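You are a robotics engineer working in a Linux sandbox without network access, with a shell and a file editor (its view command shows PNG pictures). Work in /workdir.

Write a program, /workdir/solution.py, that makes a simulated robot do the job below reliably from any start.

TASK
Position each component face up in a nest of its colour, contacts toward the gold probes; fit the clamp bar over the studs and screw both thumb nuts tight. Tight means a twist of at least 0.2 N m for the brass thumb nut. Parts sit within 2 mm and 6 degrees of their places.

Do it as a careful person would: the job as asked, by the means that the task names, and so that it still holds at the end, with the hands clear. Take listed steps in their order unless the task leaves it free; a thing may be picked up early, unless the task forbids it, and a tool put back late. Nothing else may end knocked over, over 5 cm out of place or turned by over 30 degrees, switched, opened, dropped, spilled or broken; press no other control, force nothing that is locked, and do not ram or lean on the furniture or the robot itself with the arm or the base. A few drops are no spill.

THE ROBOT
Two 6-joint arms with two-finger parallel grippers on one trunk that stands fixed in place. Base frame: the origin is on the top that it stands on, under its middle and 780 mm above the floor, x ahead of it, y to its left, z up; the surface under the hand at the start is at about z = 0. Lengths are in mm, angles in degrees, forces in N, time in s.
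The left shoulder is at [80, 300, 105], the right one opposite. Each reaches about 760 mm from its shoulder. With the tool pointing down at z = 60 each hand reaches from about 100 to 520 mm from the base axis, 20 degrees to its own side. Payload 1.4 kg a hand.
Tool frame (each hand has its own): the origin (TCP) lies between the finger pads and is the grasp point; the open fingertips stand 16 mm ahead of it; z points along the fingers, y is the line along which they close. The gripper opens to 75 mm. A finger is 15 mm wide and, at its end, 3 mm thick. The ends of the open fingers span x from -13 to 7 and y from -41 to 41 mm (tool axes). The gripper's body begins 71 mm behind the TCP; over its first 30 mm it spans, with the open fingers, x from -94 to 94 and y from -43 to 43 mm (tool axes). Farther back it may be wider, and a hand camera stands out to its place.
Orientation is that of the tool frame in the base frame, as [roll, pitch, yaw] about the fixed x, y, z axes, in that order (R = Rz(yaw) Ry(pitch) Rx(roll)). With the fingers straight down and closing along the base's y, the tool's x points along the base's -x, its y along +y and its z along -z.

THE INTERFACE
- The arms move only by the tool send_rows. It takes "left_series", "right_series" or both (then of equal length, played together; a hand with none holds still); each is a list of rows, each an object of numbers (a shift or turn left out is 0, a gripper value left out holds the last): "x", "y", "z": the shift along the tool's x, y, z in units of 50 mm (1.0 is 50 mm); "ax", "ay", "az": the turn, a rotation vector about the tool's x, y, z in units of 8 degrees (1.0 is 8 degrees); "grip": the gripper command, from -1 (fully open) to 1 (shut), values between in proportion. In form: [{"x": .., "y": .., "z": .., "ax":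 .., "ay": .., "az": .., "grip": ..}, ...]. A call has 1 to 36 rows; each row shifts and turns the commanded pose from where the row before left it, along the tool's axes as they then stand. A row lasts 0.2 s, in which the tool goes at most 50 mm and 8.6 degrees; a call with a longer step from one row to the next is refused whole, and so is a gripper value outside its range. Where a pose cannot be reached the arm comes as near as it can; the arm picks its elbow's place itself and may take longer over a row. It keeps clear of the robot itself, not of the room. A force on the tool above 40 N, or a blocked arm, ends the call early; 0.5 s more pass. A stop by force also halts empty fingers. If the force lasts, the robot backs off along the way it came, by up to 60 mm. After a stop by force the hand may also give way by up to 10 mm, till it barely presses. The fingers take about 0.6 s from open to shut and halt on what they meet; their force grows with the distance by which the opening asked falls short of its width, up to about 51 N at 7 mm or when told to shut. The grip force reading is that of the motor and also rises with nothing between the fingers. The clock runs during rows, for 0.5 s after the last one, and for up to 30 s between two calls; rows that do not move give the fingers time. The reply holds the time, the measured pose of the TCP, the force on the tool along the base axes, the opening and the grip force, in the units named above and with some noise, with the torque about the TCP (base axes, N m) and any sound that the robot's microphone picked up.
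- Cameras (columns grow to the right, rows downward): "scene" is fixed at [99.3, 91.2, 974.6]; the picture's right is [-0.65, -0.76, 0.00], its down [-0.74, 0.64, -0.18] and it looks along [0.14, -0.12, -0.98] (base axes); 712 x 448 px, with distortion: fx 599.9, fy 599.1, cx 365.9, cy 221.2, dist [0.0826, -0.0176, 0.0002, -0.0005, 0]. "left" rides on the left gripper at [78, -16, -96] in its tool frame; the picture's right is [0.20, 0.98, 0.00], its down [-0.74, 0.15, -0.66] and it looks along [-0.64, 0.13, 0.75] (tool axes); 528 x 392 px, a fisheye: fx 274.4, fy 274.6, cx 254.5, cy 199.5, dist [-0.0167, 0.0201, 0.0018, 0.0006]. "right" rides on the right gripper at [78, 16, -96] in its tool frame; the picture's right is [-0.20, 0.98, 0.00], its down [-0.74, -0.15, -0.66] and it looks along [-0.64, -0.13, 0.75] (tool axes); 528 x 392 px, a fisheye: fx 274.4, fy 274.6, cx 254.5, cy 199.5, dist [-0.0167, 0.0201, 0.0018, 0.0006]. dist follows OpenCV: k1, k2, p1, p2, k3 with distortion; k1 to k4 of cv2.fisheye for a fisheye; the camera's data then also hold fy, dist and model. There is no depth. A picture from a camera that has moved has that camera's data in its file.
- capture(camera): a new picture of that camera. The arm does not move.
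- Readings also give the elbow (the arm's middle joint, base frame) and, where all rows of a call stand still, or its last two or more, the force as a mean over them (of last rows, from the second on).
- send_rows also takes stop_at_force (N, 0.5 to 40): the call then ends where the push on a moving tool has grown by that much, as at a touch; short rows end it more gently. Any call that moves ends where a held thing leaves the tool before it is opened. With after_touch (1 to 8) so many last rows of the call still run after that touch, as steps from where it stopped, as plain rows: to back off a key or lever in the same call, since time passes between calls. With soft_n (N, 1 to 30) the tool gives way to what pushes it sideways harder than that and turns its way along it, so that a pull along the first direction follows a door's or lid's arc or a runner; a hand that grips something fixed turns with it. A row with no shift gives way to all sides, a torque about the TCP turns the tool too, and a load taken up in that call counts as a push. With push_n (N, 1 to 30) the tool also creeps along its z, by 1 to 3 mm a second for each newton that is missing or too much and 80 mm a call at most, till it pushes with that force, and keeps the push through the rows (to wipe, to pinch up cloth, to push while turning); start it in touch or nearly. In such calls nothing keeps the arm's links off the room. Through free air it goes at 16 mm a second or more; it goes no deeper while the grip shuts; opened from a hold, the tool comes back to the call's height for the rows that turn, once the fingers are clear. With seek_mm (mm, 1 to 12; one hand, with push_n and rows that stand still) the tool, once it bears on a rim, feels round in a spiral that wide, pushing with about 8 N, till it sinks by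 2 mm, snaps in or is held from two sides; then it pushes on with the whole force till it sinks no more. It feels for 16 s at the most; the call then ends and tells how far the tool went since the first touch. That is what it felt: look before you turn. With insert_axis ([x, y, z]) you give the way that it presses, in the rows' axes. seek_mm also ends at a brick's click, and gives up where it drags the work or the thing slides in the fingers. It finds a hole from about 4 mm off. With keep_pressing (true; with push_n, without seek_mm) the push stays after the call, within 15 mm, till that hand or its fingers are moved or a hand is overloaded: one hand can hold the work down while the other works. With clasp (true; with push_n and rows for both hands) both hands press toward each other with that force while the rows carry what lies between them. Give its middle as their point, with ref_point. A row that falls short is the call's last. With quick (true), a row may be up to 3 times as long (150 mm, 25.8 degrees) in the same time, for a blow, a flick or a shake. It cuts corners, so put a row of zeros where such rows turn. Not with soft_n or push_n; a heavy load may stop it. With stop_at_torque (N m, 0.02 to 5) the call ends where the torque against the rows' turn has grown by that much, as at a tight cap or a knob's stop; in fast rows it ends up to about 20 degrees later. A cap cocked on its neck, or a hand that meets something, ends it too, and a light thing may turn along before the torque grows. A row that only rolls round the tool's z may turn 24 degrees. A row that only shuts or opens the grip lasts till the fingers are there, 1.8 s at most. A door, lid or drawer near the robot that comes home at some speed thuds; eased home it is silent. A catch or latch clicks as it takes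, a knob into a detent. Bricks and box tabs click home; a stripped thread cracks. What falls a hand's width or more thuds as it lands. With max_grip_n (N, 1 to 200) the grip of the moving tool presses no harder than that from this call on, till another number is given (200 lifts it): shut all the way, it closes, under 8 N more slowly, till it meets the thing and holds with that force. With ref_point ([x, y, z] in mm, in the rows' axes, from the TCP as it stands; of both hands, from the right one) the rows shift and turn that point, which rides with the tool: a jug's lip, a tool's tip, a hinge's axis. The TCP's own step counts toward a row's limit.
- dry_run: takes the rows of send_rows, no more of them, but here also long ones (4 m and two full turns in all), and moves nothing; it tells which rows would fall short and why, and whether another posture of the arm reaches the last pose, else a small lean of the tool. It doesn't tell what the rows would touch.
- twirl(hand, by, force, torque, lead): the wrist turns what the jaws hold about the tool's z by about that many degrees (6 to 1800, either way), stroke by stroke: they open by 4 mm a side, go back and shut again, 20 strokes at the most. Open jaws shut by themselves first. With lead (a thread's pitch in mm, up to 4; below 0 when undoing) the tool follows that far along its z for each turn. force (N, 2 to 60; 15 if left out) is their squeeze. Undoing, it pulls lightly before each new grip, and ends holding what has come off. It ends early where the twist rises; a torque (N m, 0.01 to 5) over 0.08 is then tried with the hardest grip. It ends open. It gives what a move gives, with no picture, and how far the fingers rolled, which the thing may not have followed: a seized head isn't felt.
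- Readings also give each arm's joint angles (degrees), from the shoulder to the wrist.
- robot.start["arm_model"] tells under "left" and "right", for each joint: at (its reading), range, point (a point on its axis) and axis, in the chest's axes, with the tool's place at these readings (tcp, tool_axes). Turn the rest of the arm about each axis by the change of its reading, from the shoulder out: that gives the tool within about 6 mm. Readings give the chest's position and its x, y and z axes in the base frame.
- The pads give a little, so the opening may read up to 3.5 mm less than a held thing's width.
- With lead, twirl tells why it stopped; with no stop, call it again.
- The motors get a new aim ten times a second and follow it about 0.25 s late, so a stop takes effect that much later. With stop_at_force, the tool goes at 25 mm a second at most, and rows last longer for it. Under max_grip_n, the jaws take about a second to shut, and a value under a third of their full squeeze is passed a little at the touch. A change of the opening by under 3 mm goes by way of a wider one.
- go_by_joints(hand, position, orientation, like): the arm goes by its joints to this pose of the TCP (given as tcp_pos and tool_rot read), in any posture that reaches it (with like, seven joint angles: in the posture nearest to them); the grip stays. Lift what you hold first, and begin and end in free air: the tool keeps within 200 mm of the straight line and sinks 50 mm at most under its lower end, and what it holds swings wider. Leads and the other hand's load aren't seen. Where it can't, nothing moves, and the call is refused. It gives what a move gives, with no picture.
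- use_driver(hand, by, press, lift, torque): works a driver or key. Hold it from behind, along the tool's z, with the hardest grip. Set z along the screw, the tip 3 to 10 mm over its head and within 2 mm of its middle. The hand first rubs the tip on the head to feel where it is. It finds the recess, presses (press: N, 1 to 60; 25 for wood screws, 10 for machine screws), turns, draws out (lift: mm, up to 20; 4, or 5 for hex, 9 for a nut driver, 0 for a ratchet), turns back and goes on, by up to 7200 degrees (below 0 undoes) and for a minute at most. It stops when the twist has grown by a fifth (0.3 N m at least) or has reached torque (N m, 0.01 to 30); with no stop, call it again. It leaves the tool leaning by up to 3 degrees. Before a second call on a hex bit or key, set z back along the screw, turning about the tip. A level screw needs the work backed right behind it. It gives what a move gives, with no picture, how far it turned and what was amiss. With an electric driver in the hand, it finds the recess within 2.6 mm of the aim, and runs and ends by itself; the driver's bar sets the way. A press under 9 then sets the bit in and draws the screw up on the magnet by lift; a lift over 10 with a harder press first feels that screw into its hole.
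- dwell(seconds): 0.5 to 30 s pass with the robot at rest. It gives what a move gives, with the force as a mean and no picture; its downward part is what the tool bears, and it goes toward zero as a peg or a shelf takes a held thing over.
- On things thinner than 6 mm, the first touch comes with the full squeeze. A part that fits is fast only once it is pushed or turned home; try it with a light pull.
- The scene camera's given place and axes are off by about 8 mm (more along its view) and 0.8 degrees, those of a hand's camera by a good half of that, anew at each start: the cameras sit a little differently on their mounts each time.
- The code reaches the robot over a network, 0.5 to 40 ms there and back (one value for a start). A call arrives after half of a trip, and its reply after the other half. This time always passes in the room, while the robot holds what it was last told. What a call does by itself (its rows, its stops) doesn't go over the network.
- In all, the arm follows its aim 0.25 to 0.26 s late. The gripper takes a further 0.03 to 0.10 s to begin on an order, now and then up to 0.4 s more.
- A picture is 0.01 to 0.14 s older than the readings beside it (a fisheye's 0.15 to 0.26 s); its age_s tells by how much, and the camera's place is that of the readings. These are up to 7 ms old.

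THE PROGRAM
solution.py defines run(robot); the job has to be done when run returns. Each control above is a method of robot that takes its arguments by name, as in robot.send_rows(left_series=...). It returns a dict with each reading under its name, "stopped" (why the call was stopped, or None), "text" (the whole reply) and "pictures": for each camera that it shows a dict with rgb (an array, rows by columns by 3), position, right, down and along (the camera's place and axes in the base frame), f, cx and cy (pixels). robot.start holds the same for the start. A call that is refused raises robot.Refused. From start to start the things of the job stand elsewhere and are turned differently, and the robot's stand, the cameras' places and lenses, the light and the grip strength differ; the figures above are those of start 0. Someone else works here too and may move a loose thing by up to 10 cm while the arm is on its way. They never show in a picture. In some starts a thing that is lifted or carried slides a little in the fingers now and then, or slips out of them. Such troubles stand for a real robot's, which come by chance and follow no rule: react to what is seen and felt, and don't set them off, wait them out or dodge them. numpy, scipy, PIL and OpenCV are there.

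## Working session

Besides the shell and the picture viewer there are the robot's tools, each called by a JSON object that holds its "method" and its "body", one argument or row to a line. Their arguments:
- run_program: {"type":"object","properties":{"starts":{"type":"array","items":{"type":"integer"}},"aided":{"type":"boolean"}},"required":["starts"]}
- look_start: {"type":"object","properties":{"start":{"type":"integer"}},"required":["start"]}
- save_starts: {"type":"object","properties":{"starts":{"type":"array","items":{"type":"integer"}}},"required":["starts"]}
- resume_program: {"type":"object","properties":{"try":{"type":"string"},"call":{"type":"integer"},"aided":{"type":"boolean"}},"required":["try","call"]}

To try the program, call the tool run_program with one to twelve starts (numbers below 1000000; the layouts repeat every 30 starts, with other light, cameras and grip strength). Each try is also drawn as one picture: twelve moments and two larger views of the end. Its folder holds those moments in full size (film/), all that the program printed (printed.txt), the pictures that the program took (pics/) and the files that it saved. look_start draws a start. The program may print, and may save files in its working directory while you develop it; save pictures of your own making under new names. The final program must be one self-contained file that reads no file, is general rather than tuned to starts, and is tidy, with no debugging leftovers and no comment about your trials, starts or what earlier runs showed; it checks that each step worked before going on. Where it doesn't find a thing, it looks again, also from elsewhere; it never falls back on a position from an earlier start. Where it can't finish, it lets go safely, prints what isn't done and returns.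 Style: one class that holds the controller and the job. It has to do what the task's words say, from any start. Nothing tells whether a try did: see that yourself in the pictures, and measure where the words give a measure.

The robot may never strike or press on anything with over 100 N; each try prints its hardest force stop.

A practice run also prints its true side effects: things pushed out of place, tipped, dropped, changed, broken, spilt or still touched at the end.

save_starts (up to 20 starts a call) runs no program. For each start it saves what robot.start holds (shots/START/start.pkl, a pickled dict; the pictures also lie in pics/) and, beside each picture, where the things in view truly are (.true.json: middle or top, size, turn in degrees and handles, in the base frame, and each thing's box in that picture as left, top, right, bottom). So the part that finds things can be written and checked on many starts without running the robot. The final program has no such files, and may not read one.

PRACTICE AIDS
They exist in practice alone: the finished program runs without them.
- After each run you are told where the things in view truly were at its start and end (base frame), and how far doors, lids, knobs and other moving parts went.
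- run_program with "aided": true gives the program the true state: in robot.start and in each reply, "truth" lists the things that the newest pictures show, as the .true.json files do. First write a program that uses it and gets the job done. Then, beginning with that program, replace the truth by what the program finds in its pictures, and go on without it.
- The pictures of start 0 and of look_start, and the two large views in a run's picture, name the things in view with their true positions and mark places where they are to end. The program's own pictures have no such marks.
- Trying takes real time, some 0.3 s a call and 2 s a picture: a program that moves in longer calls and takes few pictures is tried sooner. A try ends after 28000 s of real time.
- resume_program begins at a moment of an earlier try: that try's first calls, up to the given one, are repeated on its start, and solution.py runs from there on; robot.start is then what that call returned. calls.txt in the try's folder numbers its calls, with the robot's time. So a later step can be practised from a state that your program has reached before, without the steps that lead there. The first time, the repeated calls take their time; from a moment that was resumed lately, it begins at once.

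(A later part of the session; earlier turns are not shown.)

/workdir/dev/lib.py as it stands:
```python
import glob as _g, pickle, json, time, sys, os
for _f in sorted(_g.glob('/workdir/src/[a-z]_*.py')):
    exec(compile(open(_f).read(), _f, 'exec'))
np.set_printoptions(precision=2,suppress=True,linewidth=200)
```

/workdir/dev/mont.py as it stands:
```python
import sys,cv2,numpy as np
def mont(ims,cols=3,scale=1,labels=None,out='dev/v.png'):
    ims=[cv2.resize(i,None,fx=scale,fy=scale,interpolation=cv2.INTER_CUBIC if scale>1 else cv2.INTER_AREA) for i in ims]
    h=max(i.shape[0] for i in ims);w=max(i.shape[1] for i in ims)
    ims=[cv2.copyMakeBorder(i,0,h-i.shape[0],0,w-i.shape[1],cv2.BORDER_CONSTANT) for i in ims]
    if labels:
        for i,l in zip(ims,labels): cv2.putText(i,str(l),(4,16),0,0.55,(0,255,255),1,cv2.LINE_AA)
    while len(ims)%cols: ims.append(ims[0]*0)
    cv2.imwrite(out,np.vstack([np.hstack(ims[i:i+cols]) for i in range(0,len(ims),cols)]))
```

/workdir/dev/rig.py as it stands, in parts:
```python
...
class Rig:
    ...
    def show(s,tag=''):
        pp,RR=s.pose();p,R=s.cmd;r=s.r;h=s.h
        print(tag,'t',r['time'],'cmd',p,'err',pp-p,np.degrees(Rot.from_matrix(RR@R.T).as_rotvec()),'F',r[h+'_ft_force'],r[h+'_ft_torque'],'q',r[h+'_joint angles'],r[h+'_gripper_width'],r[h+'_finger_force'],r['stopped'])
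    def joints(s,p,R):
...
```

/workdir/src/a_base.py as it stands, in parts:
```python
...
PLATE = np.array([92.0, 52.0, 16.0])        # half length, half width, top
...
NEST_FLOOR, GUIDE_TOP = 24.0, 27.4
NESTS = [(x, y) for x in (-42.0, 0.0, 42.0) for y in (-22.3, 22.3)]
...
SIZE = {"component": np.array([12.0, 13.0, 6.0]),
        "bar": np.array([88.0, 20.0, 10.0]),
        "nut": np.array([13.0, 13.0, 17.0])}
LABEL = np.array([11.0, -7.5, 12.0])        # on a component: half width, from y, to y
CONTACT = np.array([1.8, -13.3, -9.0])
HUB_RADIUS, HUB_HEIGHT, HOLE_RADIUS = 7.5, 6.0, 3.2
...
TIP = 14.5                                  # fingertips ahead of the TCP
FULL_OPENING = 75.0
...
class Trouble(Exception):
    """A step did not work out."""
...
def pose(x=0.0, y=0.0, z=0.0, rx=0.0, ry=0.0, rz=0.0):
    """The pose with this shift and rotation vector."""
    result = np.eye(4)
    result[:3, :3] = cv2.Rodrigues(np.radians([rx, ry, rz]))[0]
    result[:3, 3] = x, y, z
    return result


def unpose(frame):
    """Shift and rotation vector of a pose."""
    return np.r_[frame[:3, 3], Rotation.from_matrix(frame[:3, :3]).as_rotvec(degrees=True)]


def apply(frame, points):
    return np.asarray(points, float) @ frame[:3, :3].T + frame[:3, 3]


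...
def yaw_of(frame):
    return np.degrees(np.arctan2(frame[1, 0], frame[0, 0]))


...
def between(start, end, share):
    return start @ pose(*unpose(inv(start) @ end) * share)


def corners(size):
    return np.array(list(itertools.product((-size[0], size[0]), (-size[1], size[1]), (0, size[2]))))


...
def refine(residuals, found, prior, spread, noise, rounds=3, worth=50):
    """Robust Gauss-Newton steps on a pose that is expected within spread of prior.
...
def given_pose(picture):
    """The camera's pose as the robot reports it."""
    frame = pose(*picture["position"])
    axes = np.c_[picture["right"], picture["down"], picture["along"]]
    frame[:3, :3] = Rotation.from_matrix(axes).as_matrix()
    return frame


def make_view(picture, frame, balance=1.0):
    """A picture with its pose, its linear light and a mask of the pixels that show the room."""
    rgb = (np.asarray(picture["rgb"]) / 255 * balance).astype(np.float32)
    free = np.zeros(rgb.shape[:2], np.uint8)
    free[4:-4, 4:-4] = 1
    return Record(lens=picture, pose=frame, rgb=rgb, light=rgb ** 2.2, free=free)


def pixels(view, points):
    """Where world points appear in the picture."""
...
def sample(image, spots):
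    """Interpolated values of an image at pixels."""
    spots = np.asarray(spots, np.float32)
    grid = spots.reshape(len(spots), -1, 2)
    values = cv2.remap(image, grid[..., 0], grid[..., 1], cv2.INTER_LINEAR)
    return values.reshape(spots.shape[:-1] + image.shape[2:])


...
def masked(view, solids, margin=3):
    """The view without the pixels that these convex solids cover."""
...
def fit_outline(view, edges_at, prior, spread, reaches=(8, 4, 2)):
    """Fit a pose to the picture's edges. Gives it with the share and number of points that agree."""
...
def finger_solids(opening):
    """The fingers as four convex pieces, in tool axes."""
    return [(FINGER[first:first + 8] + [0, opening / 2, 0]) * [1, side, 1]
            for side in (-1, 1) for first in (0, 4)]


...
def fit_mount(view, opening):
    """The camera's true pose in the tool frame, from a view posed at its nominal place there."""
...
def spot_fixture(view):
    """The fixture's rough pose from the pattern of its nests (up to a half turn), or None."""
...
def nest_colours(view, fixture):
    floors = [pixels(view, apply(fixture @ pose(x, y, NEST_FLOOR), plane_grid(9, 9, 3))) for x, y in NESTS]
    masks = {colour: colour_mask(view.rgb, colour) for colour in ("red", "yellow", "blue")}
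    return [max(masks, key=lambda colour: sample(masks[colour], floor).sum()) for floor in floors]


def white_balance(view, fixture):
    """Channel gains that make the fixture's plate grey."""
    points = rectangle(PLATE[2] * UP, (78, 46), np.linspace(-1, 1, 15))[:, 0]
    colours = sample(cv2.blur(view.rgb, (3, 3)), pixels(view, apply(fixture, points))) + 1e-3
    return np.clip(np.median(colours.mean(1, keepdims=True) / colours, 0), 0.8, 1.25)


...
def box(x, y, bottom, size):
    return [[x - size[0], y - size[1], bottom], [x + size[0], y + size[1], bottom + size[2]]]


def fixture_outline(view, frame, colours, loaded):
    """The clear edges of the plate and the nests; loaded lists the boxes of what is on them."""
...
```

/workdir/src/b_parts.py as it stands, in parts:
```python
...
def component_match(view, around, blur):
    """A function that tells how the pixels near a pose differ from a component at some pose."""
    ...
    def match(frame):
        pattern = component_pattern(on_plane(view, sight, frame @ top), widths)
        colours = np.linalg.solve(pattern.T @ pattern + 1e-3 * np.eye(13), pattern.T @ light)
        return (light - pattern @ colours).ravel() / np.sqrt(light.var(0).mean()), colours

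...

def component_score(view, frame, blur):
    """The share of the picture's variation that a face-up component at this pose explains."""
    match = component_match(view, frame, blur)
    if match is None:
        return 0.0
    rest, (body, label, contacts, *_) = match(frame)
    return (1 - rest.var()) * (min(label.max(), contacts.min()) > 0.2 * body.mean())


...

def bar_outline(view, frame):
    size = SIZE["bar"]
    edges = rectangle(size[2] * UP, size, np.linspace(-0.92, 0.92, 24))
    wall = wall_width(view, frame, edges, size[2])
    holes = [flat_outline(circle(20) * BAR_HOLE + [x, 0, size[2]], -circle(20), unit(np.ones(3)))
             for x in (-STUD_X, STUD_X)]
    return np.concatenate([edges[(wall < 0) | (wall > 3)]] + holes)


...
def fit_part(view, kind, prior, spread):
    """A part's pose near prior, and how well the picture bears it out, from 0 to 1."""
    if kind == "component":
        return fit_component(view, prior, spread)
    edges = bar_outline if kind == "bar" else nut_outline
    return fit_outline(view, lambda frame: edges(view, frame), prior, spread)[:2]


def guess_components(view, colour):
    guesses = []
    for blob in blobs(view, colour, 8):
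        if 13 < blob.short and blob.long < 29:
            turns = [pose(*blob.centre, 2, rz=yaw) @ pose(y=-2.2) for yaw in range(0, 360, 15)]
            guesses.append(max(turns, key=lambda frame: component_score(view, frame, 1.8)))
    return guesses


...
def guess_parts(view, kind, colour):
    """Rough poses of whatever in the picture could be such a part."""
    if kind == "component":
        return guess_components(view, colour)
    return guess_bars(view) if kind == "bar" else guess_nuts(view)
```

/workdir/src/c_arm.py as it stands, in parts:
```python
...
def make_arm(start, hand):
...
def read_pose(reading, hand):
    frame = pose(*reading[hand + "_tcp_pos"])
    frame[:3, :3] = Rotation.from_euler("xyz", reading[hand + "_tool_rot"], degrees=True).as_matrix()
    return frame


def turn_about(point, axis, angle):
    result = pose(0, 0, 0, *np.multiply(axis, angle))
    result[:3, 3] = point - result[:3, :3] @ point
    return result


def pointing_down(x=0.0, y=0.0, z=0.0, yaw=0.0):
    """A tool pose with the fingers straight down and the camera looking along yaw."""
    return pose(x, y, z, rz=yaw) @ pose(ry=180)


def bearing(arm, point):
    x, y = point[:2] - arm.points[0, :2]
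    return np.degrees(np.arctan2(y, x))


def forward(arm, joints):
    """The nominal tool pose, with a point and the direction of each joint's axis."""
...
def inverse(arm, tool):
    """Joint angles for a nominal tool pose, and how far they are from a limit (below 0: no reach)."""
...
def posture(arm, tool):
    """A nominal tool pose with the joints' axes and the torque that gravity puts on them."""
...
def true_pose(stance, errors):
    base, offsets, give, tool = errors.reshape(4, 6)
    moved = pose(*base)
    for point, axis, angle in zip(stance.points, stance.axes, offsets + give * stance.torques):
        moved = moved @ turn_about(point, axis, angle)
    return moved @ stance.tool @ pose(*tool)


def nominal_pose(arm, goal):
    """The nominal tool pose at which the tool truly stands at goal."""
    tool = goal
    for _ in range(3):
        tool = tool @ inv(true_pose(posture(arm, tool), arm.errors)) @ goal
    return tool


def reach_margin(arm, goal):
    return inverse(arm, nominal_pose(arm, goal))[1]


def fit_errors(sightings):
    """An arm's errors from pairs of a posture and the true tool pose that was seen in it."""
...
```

View /workdir/dev/v.png

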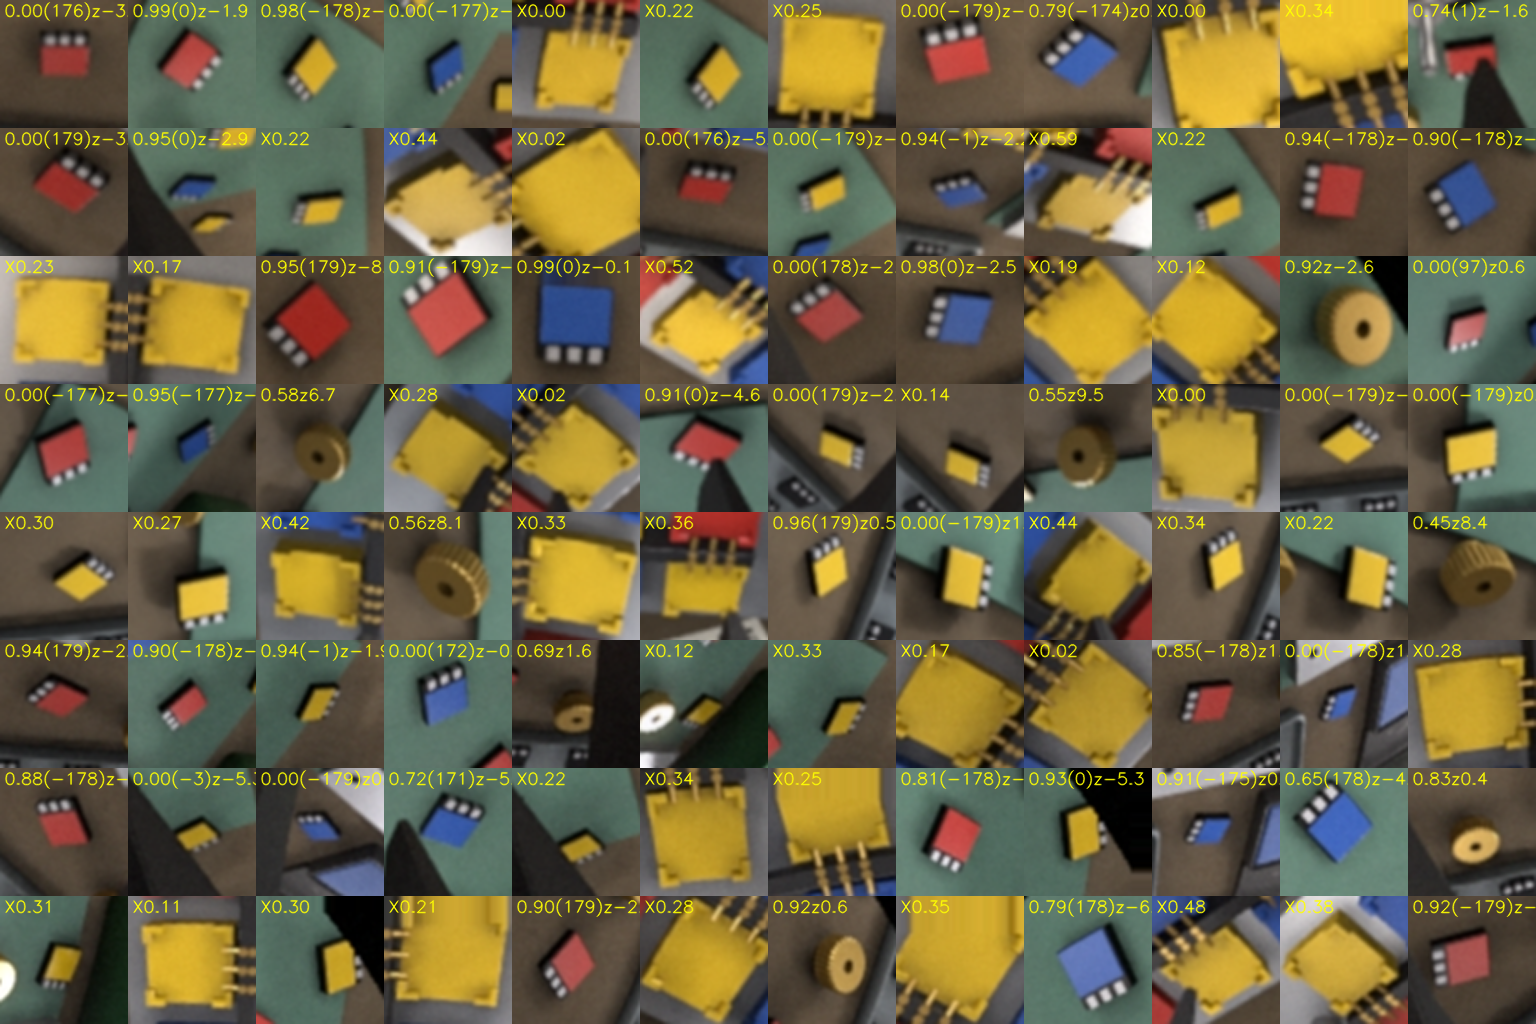

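```bash
cd /workdir; python3 - <<'EOF'
s=open('src/b_parts.py').read()
a=s.index('def component_score');b=s.index('def bar_outline')
s=s[:a]+'''def contact_contrast(view, frame):
    """How much whiter the dullest of a component's contacts shows than the gaps between them."""
    points = [[x, CONTACT[1:].mean(), SIZE["component"][2]] for x in (-7, 0, 7, -3.5, 3.5)]
    white = sample(view.rgb, pixels(view, apply(frame, points))).min(-1)
    return white[:3].min() - white[3:].mean()


def fit_component(view, prior, spread):
    found = prior
    for blur in (3.0, 1.8, 1.2):
        match = component_match(view, found, blur)
        if match is None:
            return prior, 0.0
        found = refine(match, found, prior, spread, 0.4, rounds=4, worth=3000)
    return found, (1 - match(found).var()) * (contact_contrast(view, found) > 0.02)


'''+s[b:]
s=s.replace("np.sqrt(light.var(0).mean()), colours","np.sqrt(light.var(0).mean())")
s=s.replace('''            turns = [pose(*blob.centre, 2, rz=yaw) @ pose(y=-2.2) for yaw in range(0, 360, 15)]
            guesses.append(max(turns, key=lambda frame: component_score(view, frame, 1.8)))''','''            turns = [pose(*blob.centre, 2, rz=yaw) @ pose(y=-LABEL[1:].mean()) for yaw in range(0, 360, 5)]
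            guesses.append(max(turns, key=lambda frame: contact_contrast(view, frame)))''')
open('src/b_parts.py','w').write(s)
EOF
cd dev; python3 t3.py | cut -c1-150; cat > t4.py <<'EOF'
from lib import *
import lib
V=pickle.load(open('views2.pkl','rb'))
S=[]
for e in V:
    c=e['pic'];C=e['F']@inv(e['M']);v=make_view(c,C);v=make_view(c,C,white_balance(v,e['F']))
    T=json.load(open(f'../shots/{e["st"]}/pics/000_scene.true.json'))['things']
    for col in('red','yellow','blue'):
        for g in guess_parts(v,'component',col):
            t=min([t for t in T if t['name']==col+' component'],key=lambda t:norm(g[:2,3]-t['centre'][:2]))
            if norm(g[:2,3]-t['centre'][:2])>15 or t['tilt']>0: continue
            g[2,3]=t['foot_top_z'][0]
            f,sc=fit_part(v,'component',g,[5,5,.1,.1,.1,10])
            d=norm(C[:3,3]-f[:3,3])
            if sc>.9 and d<215: S.append((v,f,col,e['st'],d))
print(len(S))
x0=np.r_[LABEL,CONTACT,1.2]
for st in (5,2,16):
  for col in('red','yellow','blue'):
    R=[]
    for v,f,c,s,d in [s for s in S if s[2]==col and s[3]==st][:8]:
        m=component_match(v,f,1.2)
        def r(x):
            LABEL[:]=x[3:6];CONTACT[:2]=x[6:8];CONTACT[2]=x[8]
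            return np.r_[m(f@pose(x[0],x[1],rz=x[2])),(x[5]-12)*10]
        R.append(least_squares(r,np.r_[0,0,0,x0[:6]]).x[3:])
    if R: print(st,col,len(R),np.median(R,0),np.std(R,0))
EOF
python3 t4.py
```

```text
dict_keys(['tag', 'pic', 'truth', 'r', 'cmd', 'h', 'M', 'm', 'cols', 'F', 'st', 'arm', 'q', 'C', 'Tr'])
5 red:0.98(0)z-1.0,0.99(0)z-1.9 yel:0.99(0)z-1.5 blu:0.96(1)z-4.6 cla: bra:X0.00,X0.22,X0.25 0.5
5 red:0.99(0)z0.7 yel: blu:0.98(0)z-0.6 cla: bra:X0.00,X0.34 0.3
5 red:0.00(-67)z-4.5,0.98(1)z-0.9 yel: blu:0.95(1)z-2.9 cla: bra:X0.22,X0.44,X0.02 0.4
5 red:0.98(1)z-2.3 yel:0.00(88)z-8.2 blu:0.94(-1)z-2.7 cla: bra:X0.59,X0.22 0.3
5 red:0.99(0)z-0.9 yel: blu:0.99(0)z-1.7 cla: bra:X0.23,X0.17 0.3
5 red:0.99(0)z-3.7,0.99(0)z-3.7 yel: blu:0.99(0)z-0.2 cla: bra:X0.52 0.5
5 red:0.98(0)z1.4 yel: blu:0.99(0)z-2.4 cla: bra:X0.19,X0.12,0.92z-2.6 0.4
2 red:0.00(3)z-5.3,0.98(0)z-1.8 yel: blu:0.96(2)z-4.3 cla: bra:0.58z6.7,X0.28,X0.02 0.4
2 red:0.91(0)z-4.5 yel:0.98(0)z-0.5 blu: cla: bra:X0.14,0.55z9.5,X0.00 0.3
2 red: yel:0.99(0)z0.6,0.99(0)z0.9 blu: cla: bra:X0.30,X0.27,X0.42,0.56z8.1,X0.33 0.4
2 red: yel: blu: cla: bra:X0.36 0.2
2 red: yel:0.98(0)z0.3,0.98(0)z1.1 blu: cla: bra:X0.44,X0.34,X0.22,0.45z8.4 0.4
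16 red:0.96(0)z1.2,0.93(-1)z-1.7 yel:0.96(-1)z-1.9 blu:0.96(0)z-1.5 cla:X0.20 bra:0.69z1.6,X0.12,X0.33,X0.17,X0.02 0.4
16 red:0.97(0)z1.6 yel: blu:0.91(-1)z2.1 cla: bra:X0.28 0.3
16 red:0.97(0)z-0.3 yel:0.00(-3)z-5.3 blu:0.91(0)z2.5,0.96(0)z-2.4 cla: bra:X0.22,X0.34,X0.25 0.4
16 red:0.96(0)z-2.8 yel:0.00(115)z-5.2 blu:0.94(0)z0.6,0.96(0)z-1.6 cla:0.99z-1.4 bra:0.83z0.4,X0.31,X0.11,X0.30,X0.21 0.5
16 red:0.97(0)z-1.0 yel: blu: cla: bra:X0.28,0.92z0.6,X0.35 0.3
16 red: yel: blu:0.97(0)z-3.9 cla: bra:X0.48,X0.38 0.3
16 red:0.98(0)z-2.0 yel: blu:0.94(0)z-0.1 cla:X0.27,X0.24 bra:0.94z0.3,X0.19,X0.24 0.3
7
5 red 6 [ 11.    -6.94  11.99   1.79 -12.89  -8.55] [0.06 0.09 0.04 0.08 0.07 0.06]
5 blue 1 [ 10.98  -7.18  12.     1.81 -13.25  -8.83] [0. 0. 0. 0. 0. 0.]
```

```bash
cd /workdir; df -h . | tail -1; head -20 runs/004_start5/calls.txt; sed -i 's/LABEL = np.array(\[11.0, -7.5, 12.0\]) /LABEL = np.array([11.0, -7.0, 12.0]) /; s/CONTACT = np.array(\[1.8, -13.3, -9.0\])/CONTACT = np.array([1.8, -13.0, -8.6])/' src/a_base.py
cat > src/d_job.py <<'EOF'


# -------------------------------------------------------------------------------- the job

CLEAR = 74.0                                # fingers and load travel above this height
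GRIP_HEIGHT = {"component": 2.0, "bar": 2.5, "nut": 8.0}    # fingertips above a part's underside


class Job:
    """Drives the arms, one at a time, through the whole job."""

    def __init__(self, robot):
        self.robot = robot
        self.reading = robot.start
        self.arms = [make_arm(robot.start, hand) for hand in ("left", "right")]
        self.arm = self.arms[0]
        self.scene = None                   # the latest view of the scene camera
        self.fixture = None
        self.colours = []                   # of the nests
        self.held = None                    # the part in the hand
        self.fitted = []                    # the parts that are in their places

    # ---- moving

    def read(self, name):
        return self.reading[f"{self.arm.hand}_{name}"]

    def tool(self):
        """The true pose of the tool at work."""
        return true_pose(posture(self.arm, read_pose(self.reading, self.arm.hand)), self.arm.errors)

    def rows(self, poses, stride):
        """Rows that lead the commanded pose through these nominal poses."""
        rows, start = [], self.arm.command
        for end in poses:
            whole = unpose(inv(start) @ end)
            count = int(max(norm(whole[:3]) / stride, norm(whole[3:]) / 8.4)) + 1
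            way = [between(start, end, share) for share in np.linspace(0, 1, count + 1)]
            for before, after in zip(way, way[1:]):
                step = unpose(inv(before) @ after) / [50, 50, 50, 8, 8, 8]
                rows.append(dict(zip(("x", "y", "z", "ax", "ay", "az"), step.round(7).tolist())))
            start = end
        return rows

    def play(self, poses, stride=30.0, opening=None, **options):
        """Go through nominal poses and come to rest. Tells whether nothing cut that short."""
        arm = self.arm
        rows = self.rows(list(poses) + [poses[-1]], stride)
        if opening is not None:
            rows[0]["grip"] = float(np.clip(1 - 2 * opening / FULL_OPENING, -1, 1))
        arm.command, arm.parked = poses[-1], False
        for first in range(0, len(rows), 36):
            self.reading = self.robot.send_rows(**{arm.hand + "_series": rows[first:first + 36]}, **options)
            if self.reading["stopped"] or "out of reach" in self.reading["text"]:
                log("STOP", self.reading["stopped"], [l for l in self.reading["text"].split("\n") if "reach" in l])  # dev
                arm.command, arm.in_step = read_pose(self.reading, arm.hand), False
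                return False
        return True

    def jaws(self, opening, **options):
        self.play([self.arm.command], opening=opening, **options)

    def move(self, goal, **options):
        """Move the tool straight to a true pose."""
        return self.play([nominal_pose(self.arm, goal)], **options)

    def nudge(self, goal, gain=1.0, **options):
        """Shift the commanded pose by what the tool still lacks to a true pose."""
        now, wanted = read_pose(self.reading, self.arm.hand), nominal_pose(self.arm, goal)
        lead = unpose(inv(wanted) @ self.arm.command @ inv(now) @ between(now, wanted, gain))
        return self.play([wanted @ pose(*np.clip(lead, -MOST_LEAD, MOST_LEAD))], **options)

    def settle(self, goal, within=0.5, tries=4):
        """Work against the joints' friction until the tool stands at a true pose."""
        for _ in range(tries):
            miss = unpose(inv(goal) @ self.tool())
            log("   settle", miss)  # dev
            if np.all(np.abs(miss) < within):
                return True
            self.nudge(goal, 0.7)
        return False

    def hover(self, tool, clear=CLEAR):
        """The pose above a tool pose at which fingers and load are clear, leaning if reach needs it."""
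        points = np.concatenate(finger_solids(FULL_OPENING))
        if self.held:
            points = np.r_[points, apply(self.held.in_hand, corners(SIZE[self.held.kind]))]
        across = pose(rz=bearing(self.arm, tool[:3, 3]))[:3, 1]
        for lean in range(0, 46, 3):
            above = turn_about(tool[:3, 3], across, -lean) @ tool
            above[2, 3] += max(0.0, clear - apply(above, points)[:, 2].min())
            if reach_margin(self.arm, above) > 2:
                return above
        raise Trouble("a place is out of reach")

    def rise(self):
        """Lift the hand clear of everything."""
        now = self.tool()
        above = self.hover(now)
        if above[2, 3] > now[2, 3] + 4:
            upright = pose(z=min(20.0, above[2, 3] - now[2, 3])) @ now
            way = [upright, above] if reach_margin(self.arm, upright) > 1 else [above]
            self.play([nominal_pose(self.arm, frame) for frame in way], stride=20.0)
        if not self.arm.in_step:
            here = read_pose(self.reading, self.arm.hand)
            try:
                self.reading = self.robot.go_by_joints(hand=self.arm.hand, position=list(self.read("tcp_pos")),
                                                       orientation=list(self.read("tool_rot")))
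                self.arm.command, self.arm.in_step = here, True
            except self.robot.Refused:
                log("go_by_joints refused")  # dev
                pass

    def route(self, goal):
        """Nominal poses along which all joints turn evenly to a true pose."""
        start, end = (inverse(self.arm, frame)[0] for frame in (self.arm.command, nominal_pose(self.arm, goal)))
        count = int(np.abs(end - start).max() / 16) + 1
        return [forward(self.arm, joints)[0] for joints in np.linspace(start, end, count + 1)[1:]]

    def travel(self, tool, clear=CLEAR, opening=None):
        """Go to the hover pose above a tool pose."""
        self.rise()
        return self.play(self.route(self.hover(tool, clear)), 30.0 if self.held else 45.0, opening)

    def park(self):
        base = self.arm.points[0]
        now = bearing(self.arm, self.tool()[:3, 3])
        for yaw in (now, 75 * np.sign(base[1])):
            self.travel(pose(*base[:2], rz=yaw) @ pointing_down(210, 0, 125), opening=FULL_OPENING)
        self.arm.parked = True

    def use(self, arm):
        """Hand the work over to an arm, with the other one out of its way."""
        if arm is not self.arm and not self.arm.parked:
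            self.park()
        self.arm = arm

    # ---- looking

    def look(self):
        """A view of the hand's camera, without the fingers."""
        arm, tool = self.arm, self.tool()
        picture = self.robot.capture(camera=arm.hand)["pictures"][arm.hand]
        view = make_view(picture, tool @ arm.mount, arm.balance)
        return masked(view, [apply(tool, solid) for solid in finger_solids(self.read("gripper_width"))], 2)

    def look_at_scene(self):
        """Park both arms and take a new view of the scene camera."""
        at_work = self.arm
        for self.arm in sorted(self.arms, key=lambda arm: arm is not at_work):
            if not self.arm.parked:
                self.park()
        self.arm = at_work
        picture = self.robot.capture(camera="scene")["pictures"]["scene"]
        self.scene = make_view(picture, given_pose(picture))
        if self.fixture is None:
            self.fixture = spot_fixture(self.scene)
        if self.fixture is None:
            raise Trouble("the fixture was not found")
        self.scene = make_view(picture, self.scene.pose, white_balance(self.scene, self.fixture))
        self.colours = self.colours or nest_colours(self.scene, self.fixture)

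    def fit_fixture(self, view, prior, spread, reaches):
        loaded = [box(*part.place[:3, 3], SIZE[part.kind]) for part in self.fitted]
        return fit_outline(view, lambda frame: fixture_outline(view, frame, self.colours, loaded),
                           prior, spread, reaches)

    def calibrate(self):
        """Find the errors of the arm at work and its camera's mount from views of the fixture."""
        arm, shots = self.arm, []
        base, ahead = arm.points[0, :2], bearing(arm, self.fixture[:3, 3])
        distance = min(norm(self.fixture[:2, 3] - base), 420.0)
        for short, yaw, sideways, forwards in ((0, 95, 0, 0), (90, 80, 0, 0), (0, 45, 12, 0), (70, 10, 0, -12),
                                               (0, -10, 0, 0), (0, -45, -12, 0), (90, -80, 0, 0), (0, -95, 0, 0)):
            over = pose(*base, rz=ahead) @ pointing_down(max(distance - short, 170.0), 0, 0, yaw)
            self.travel(over @ pose(35, rx=sideways, ry=forwards), 90.0, FULL_OPENING)
            shots.append((posture(arm, read_pose(self.reading, arm.hand)), self.look()))
        mean = {**shots[0][1].lens, "rgb": np.mean([view.lens["rgb"] for _, view in shots], 0)}
        arm.mount, share = fit_mount(make_view(mean, arm.mount), self.read("gripper_width"))
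        log("mount", unpose(arm.mount), share)  # dev
        sightings, balances = [], []
        for stance, view in shots:
            rough = spot_fixture(view)
            if rough is not None:
                rough = min(rough, rough @ pose(rz=180), key=lambda frame: abs(yaw_of(inv(self.fixture) @ frame)))
                found, share, count = self.fit_fixture(view, rough, [15, 15, 15, 5, 5, 5], (12, 8, 4, 2))
                log(" cal", unpose(inv(self.fixture) @ found), share, count)  # dev
                if share > 0.6 and count > 80:
                    sightings.append((stance, self.fixture @ inv(found) @ view.pose @ inv(arm.mount)))
                    balances.append(white_balance(view, found))
        if len(sightings) < 4:
            raise Trouble("the hand's camera did not show the fixture clearly")
        arm.errors, arm.calibrated = fit_errors(sightings), True
        arm.balance = arm.balance * np.median(balances, 0)
        log("errors", arm.errors.reshape(4, 6), np.array([unpose(inv(b) @ true_pose(a, arm.errors)) for a, b in sightings]), sep="\n")  # dev

    def seen_fixture(self, view):
        """Where the fixture lies in this view, which makes up for what calibration left over."""
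        if self.held:
            view = masked(view, [apply(self.tool() @ self.held.in_hand, corners(SIZE[self.held.kind]))])
        found, share, count = self.fit_fixture(view, self.fixture, [1.5, 1.5, 1.5, 0.5, 0.5, 0.5], (7, 4, 2))
        log("   fixture", unpose(inv(self.fixture) @ found), round(share, 2), count)  # dev
        return found

    def visible(self, view, kind, colour):
        """The poses of the loose parts of a kind in a view of the hand's camera."""
        found = []
        for guess in guess_parts(view, kind, colour):
            frame, quality = fit_part(view, kind, guess, [5, 5, 3, 8, 8, 10])
            log("   cand", unpose(frame), round(quality, 2))  # dev
            if quality > SURE[kind] and not any(norm((self.fixture @ part.place - frame)[:3, 3]) < 10
                                                for part in self.fitted if part.kind == kind):
                found.append(frame)
        return found

    def find(self, part):
        """Look for a loose part that suits the place, and note its pose."""
        for guess in guess_parts(self.scene, part.kind, part.colour):
            spot = guess[:3, 3]
            if np.all(np.abs(apply(inv(self.fixture), spot)[:2]) < PLATE[:2]) or norm(spot[:2] - self.arm.points[0, :2]) > 460:
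                continue
            log("  guess", spot)  # dev
            self.travel(pointing_down(*spot, bearing(self.arm, spot)), opening=FULL_OPENING)
            found = self.visible(self.look(), part.kind, part.colour)
            if found:
                part.pose = min(found, key=lambda frame: norm(frame[:3, 3] - spot))
                return
        raise Trouble(f"no {part.name} was found")

    # ---- handling

    def grasps(self, part):
        """The ways to hold a part, as tool poses in its frame."""
        return [pointing_down(0, 0, GRIP_HEIGHT[part.kind] + TIP, yaw) for yaw in (90, -90)]

    def pick(self, part, grasp):
        width = 24.0
        self.travel(part.pose @ grasp, opening=width + 14)
        for height in (14.0, 0.0):
            goal = part.pose @ grasp @ pose(z=-height)
            self.move(goal, stride=20.0) if height else self.nudge(goal, stride=8.0)
            part.pose, quality = fit_part(self.look(), part.kind, part.pose, [3, 3, 1.5, 2, 2, 3])
            log("  pick", height, unpose(part.pose), round(quality, 2), unpose(inv(part.pose @ grasp) @ self.tool()))  # dev
        self.settle(part.pose @ grasp, [0.8, 1.2, 0.5, 1.5, 1.5, 1.5])
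        self.jaws(0.0, max_grip_n=20)
        log("  width", self.read("gripper_width"), self.read("finger_force"))  # dev
        part.in_hand, self.held = inv(grasp), part
        self.refit_held(self.look())

    def refit_held(self, view):
        part, tool = self.held, self.tool()
        found, quality = fit_part(view, part.kind, tool @ part.in_hand, [2, 2, 2, 3, 3, 3])
        part.in_hand = inv(tool) @ found
        log("   in hand", min((unpose(part.in_hand @ g) for g in self.grasps(part)), key=norm), round(quality, 3), self.read("gripper_width"))  # dev


MOST_LEAD = np.array([6.0, 6.0, 6.0, 2.5, 2.5, 2.5])
SURE = {"component": 0.85, "bar": 0.7, "nut": 0.7}
EOF
cat > dev/harness.py <<'EOF'
import lib, pickle, traceback, time, copy
from lib import *
class Recorder:
    def __init__(s,robot):
        s.robot=robot;s.start=robot.start;s.Refused=robot.Refused;s.calls=[];s.truth={};s.npic=0;s.n=0
    def __getattr__(s,name):
        def f(**kw):
            try: r=getattr(s.robot,name)(**kw)
            except s.robot.Refused as e:
                s.calls.append((name,kw,('refused',str(e))));lib.log('REFUSED',name,e);raise
            if name!='dry_run': s.n+=1
            q=dict(r);q['pictures']={k:{a:b for a,b in p.items() if a!='rgb'} for k,p in r.get('pictures',{}).items()}
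            s.calls.append((name,kw,q))
            if 'time' in r: s.time=r['time']
            if r.get('truth'): s.truth=r['truth']
            return r
        return f
def harness(robot,main):
    out=open('out.txt','w');rec=Recorder(robot);rec.time=0;t0=time.time()
    def log(*a,**k): print('[%d %.0f]'%(rec.n,rec.time),*a,file=out,flush=True,**k)
    lib.log=log
    try: main(rec)
    except Exception: traceback.print_exc(file=out);traceback.print_exc()
    log('real',round(time.time()-t0),'cpu',round(time.process_time()))
    pickle.dump(dict(start=robot.start,calls=rec.calls),open('log.pkl','wb'))
def checkpoint(job,name):
    d={k:v for k,v in vars(job).items() if k!='robot'};pickle.dump(d,open(f'cp_{name}.pkl','wb'));lib.log('CHECKPOINT',name)
def restore(robot,path):
    job=Job.__new__(Job);vars(job).update(pickle.load(open(path,'rb')));job.robot=robot;return job
EOF
cat > solution.py <<'EOF'
import sys
sys.path.insert(0,'/workdir/dev')
from harness import *
def main(robot):
    log=lib.log
    j=Job(robot);j.look_at_scene();j.calibrate();checkpoint(j,'cal')
    for (x,y),c in list(zip(NESTS,j.colours))[:4]:
        p=Record(kind='component',colour=c,name=c,place=pose(x,y,NEST_FLOOR,rz=0 if y>0 else 180))
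        j.find(p)
        m=[min(reach_margin(j.arm,f@g) for f in(p.pose,j.fixture@p.place)) for g in j.grasps(p)];log(c,m)
        if max(m)<3: continue
        j.pick(p,j.grasps(p)[np.argmax(m)])
        F=j.fixture
        goal=lambda h:F@pose(z=h)@p.place@inv(p.in_hand)
        j.travel(goal(0))
        def see(tag):
            nonlocal F
            v=j.look();j.refit_held(v);F=j.seen_fixture(v);log(tag,unpose(inv(F@p.place)@j.tool()@p.in_hand),j.read('ft_force'))
        see('hover')
        j.move(goal(12));see('12')
        j.nudge(goal(5));see('5')
        for k in range(4):
            j.settle(goal(5),[.35,.35,1,1,1,.5],5);see('settled')
            j.nudge(goal(-2),stride=3);see('peck')
            if (inv(F@p.place)@j.tool()@p.in_hand)[2,3]<1.5: break
            j.nudge(goal(6))
        j.jaws(32);v=j.look();F=j.seen_fixture(v)
        f,q=fit_part(v,'component',j.tool()@p.in_hand,[2,2,2,3,3,3]);log('released',unpose(inv(F@p.place)@f),q)
        j.held=None;j.fitted.append(p);j.rise()
        v=j.look();F=j.seen_fixture(v)
        f,q=fit_part(v,'component',F@p.place,[2,2,2,3,3,3]);log('risen',unpose(inv(F@p.place)@f),q)
def run(robot): harness(robot,main)
EOF
```

```text
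/dev/vda        252G  1.7G   80G   3% /
1 0.0 s dry_run
2 0.8 s go_by_joints
3 4.3 s send_rows
4 6.4 s send_rows
5 7.3 s send_rows
6 8.0 s send_rows
7 8.7 s send_rows
8 9.4 s send_rows
9 10.2 s send_rows
10 10.9 s send_rows
11 11.6 s send_rows
12 12.5 s send_rows
13 13.2 s send_rows
14 13.9 s send_rows
15 14.6 s send_rows
16 15.3 s send_rows
17 16.1 s send_rows
18 16.8 s send_rows
19 17.7 s send_rows
20 18.4 s send_rows
```

{"method": "run_program", "body": {
  "starts": [5]
}}

```text
start 5: the program ran to its end; ended at 173 s after 181 calls; force stops 0; side effects: none; picture: runs/007_start5/film.png
truly, at the start (base frame, mm): test fixture middle [278.0, 140.0, 28.0], turned 96.0 degrees; red component middle [274.0, 287.0, 7.0], turned 166.0 degrees; blue component middle [243.0, 405.0, 7.0], turned 142.0 degrees; yellow component middle [210.0, 346.0, 7.0], turned 73.0 degrees; blue component middle [390.0, 218.0, 3.0], turned -38.0 degrees; yellow component middle [238.0, 489.0, 3.0], turned -131.0 degrees; red component middle [380.0, 152.0, 3.0], turned -81.0 degrees; clamp bar middle [390.0, 348.0, 9.0], turned -90.0 degrees; brass thumb nut middle [335.0, 427.0, 13.0], turned 2.0 degrees; brass thumb nut middle [327.0, 314.0, 13.0], turned -90.0 degrees; air hose middle [439.0, -333.0, 82.0]; finished component middle [401.0, -307.0, 27.0], turned -90.0 degrees; finished component middle [401.0, -274.0, 27.0], turned -91.0 degrees; finished component middle [444.0, -306.0, 27.0], turned -91.0 degrees; finished component middle [358.0, -241.0, 27.0], turned -88.0 degrees; finished component middle [444.0, -240.0, 27.0], turned -88.0 degrees
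truly, at the end (base frame, mm): test fixture middle [278.0, 140.0, 28.0], turned 96.0 degrees; red component middle [305.0, 100.0, 29.0], turned -84.0 degrees; blue component middle [260.0, 96.0, 29.0], turned 95.0 degrees; yellow component middle [256.0, 137.0, 29.0], turned 96.0 degrees; blue component middle [300.0, 142.0, 29.0], turned -85.0 degrees; yellow component middle [238.0, 489.0, 3.0], turned -131.0 degrees; red component middle [380.0, 152.0, 3.0], turned -81.0 degrees; clamp bar middle [390.0, 348.0, 9.0], turned -90.0 degrees; brass thumb nut middle [335.0, 427.0, 13.0], turned 2.0 degrees; brass thumb nut middle [327.0, 314.0, 13.0], turned -90.0 degrees; hex key middle [225.0, -440.0, 3.0], turned -75.0 degrees; pliers middle [217.0, -631.0, 8.0], turned -86.0 degrees; batch card middle [235.0, -35.0, 0.0], turned -87.0 degrees; raw component middle [468.0, 133.0, 7.0], turned -83.0 degrees; parts mat middle [300.0, 348.0, 2.0], turned -90.0 degrees; raw component middle [468.0, 185.0, 7.0], turned -89.0 degrees
truly, parts that move: pressure knob turns from 0 (shut) to 280 (open) degrees: 200 at the start, 200 to 200 on the way, 200 at the end; first near bristle tuft turns from 0 (shut) to 50 (open) degrees: 0 at the start, 0 to 0 on the way, 0 at the end; first near bristle tips slides from 0 (shut) to 28 (open) mm: -0 at the start, -0 to -0 on the way, -0 at the end; first left bristle tuft turns from 0 (shut) to 50 (open) degrees: 0 at the start, 0 to 0 on the way, 0 at the end
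```

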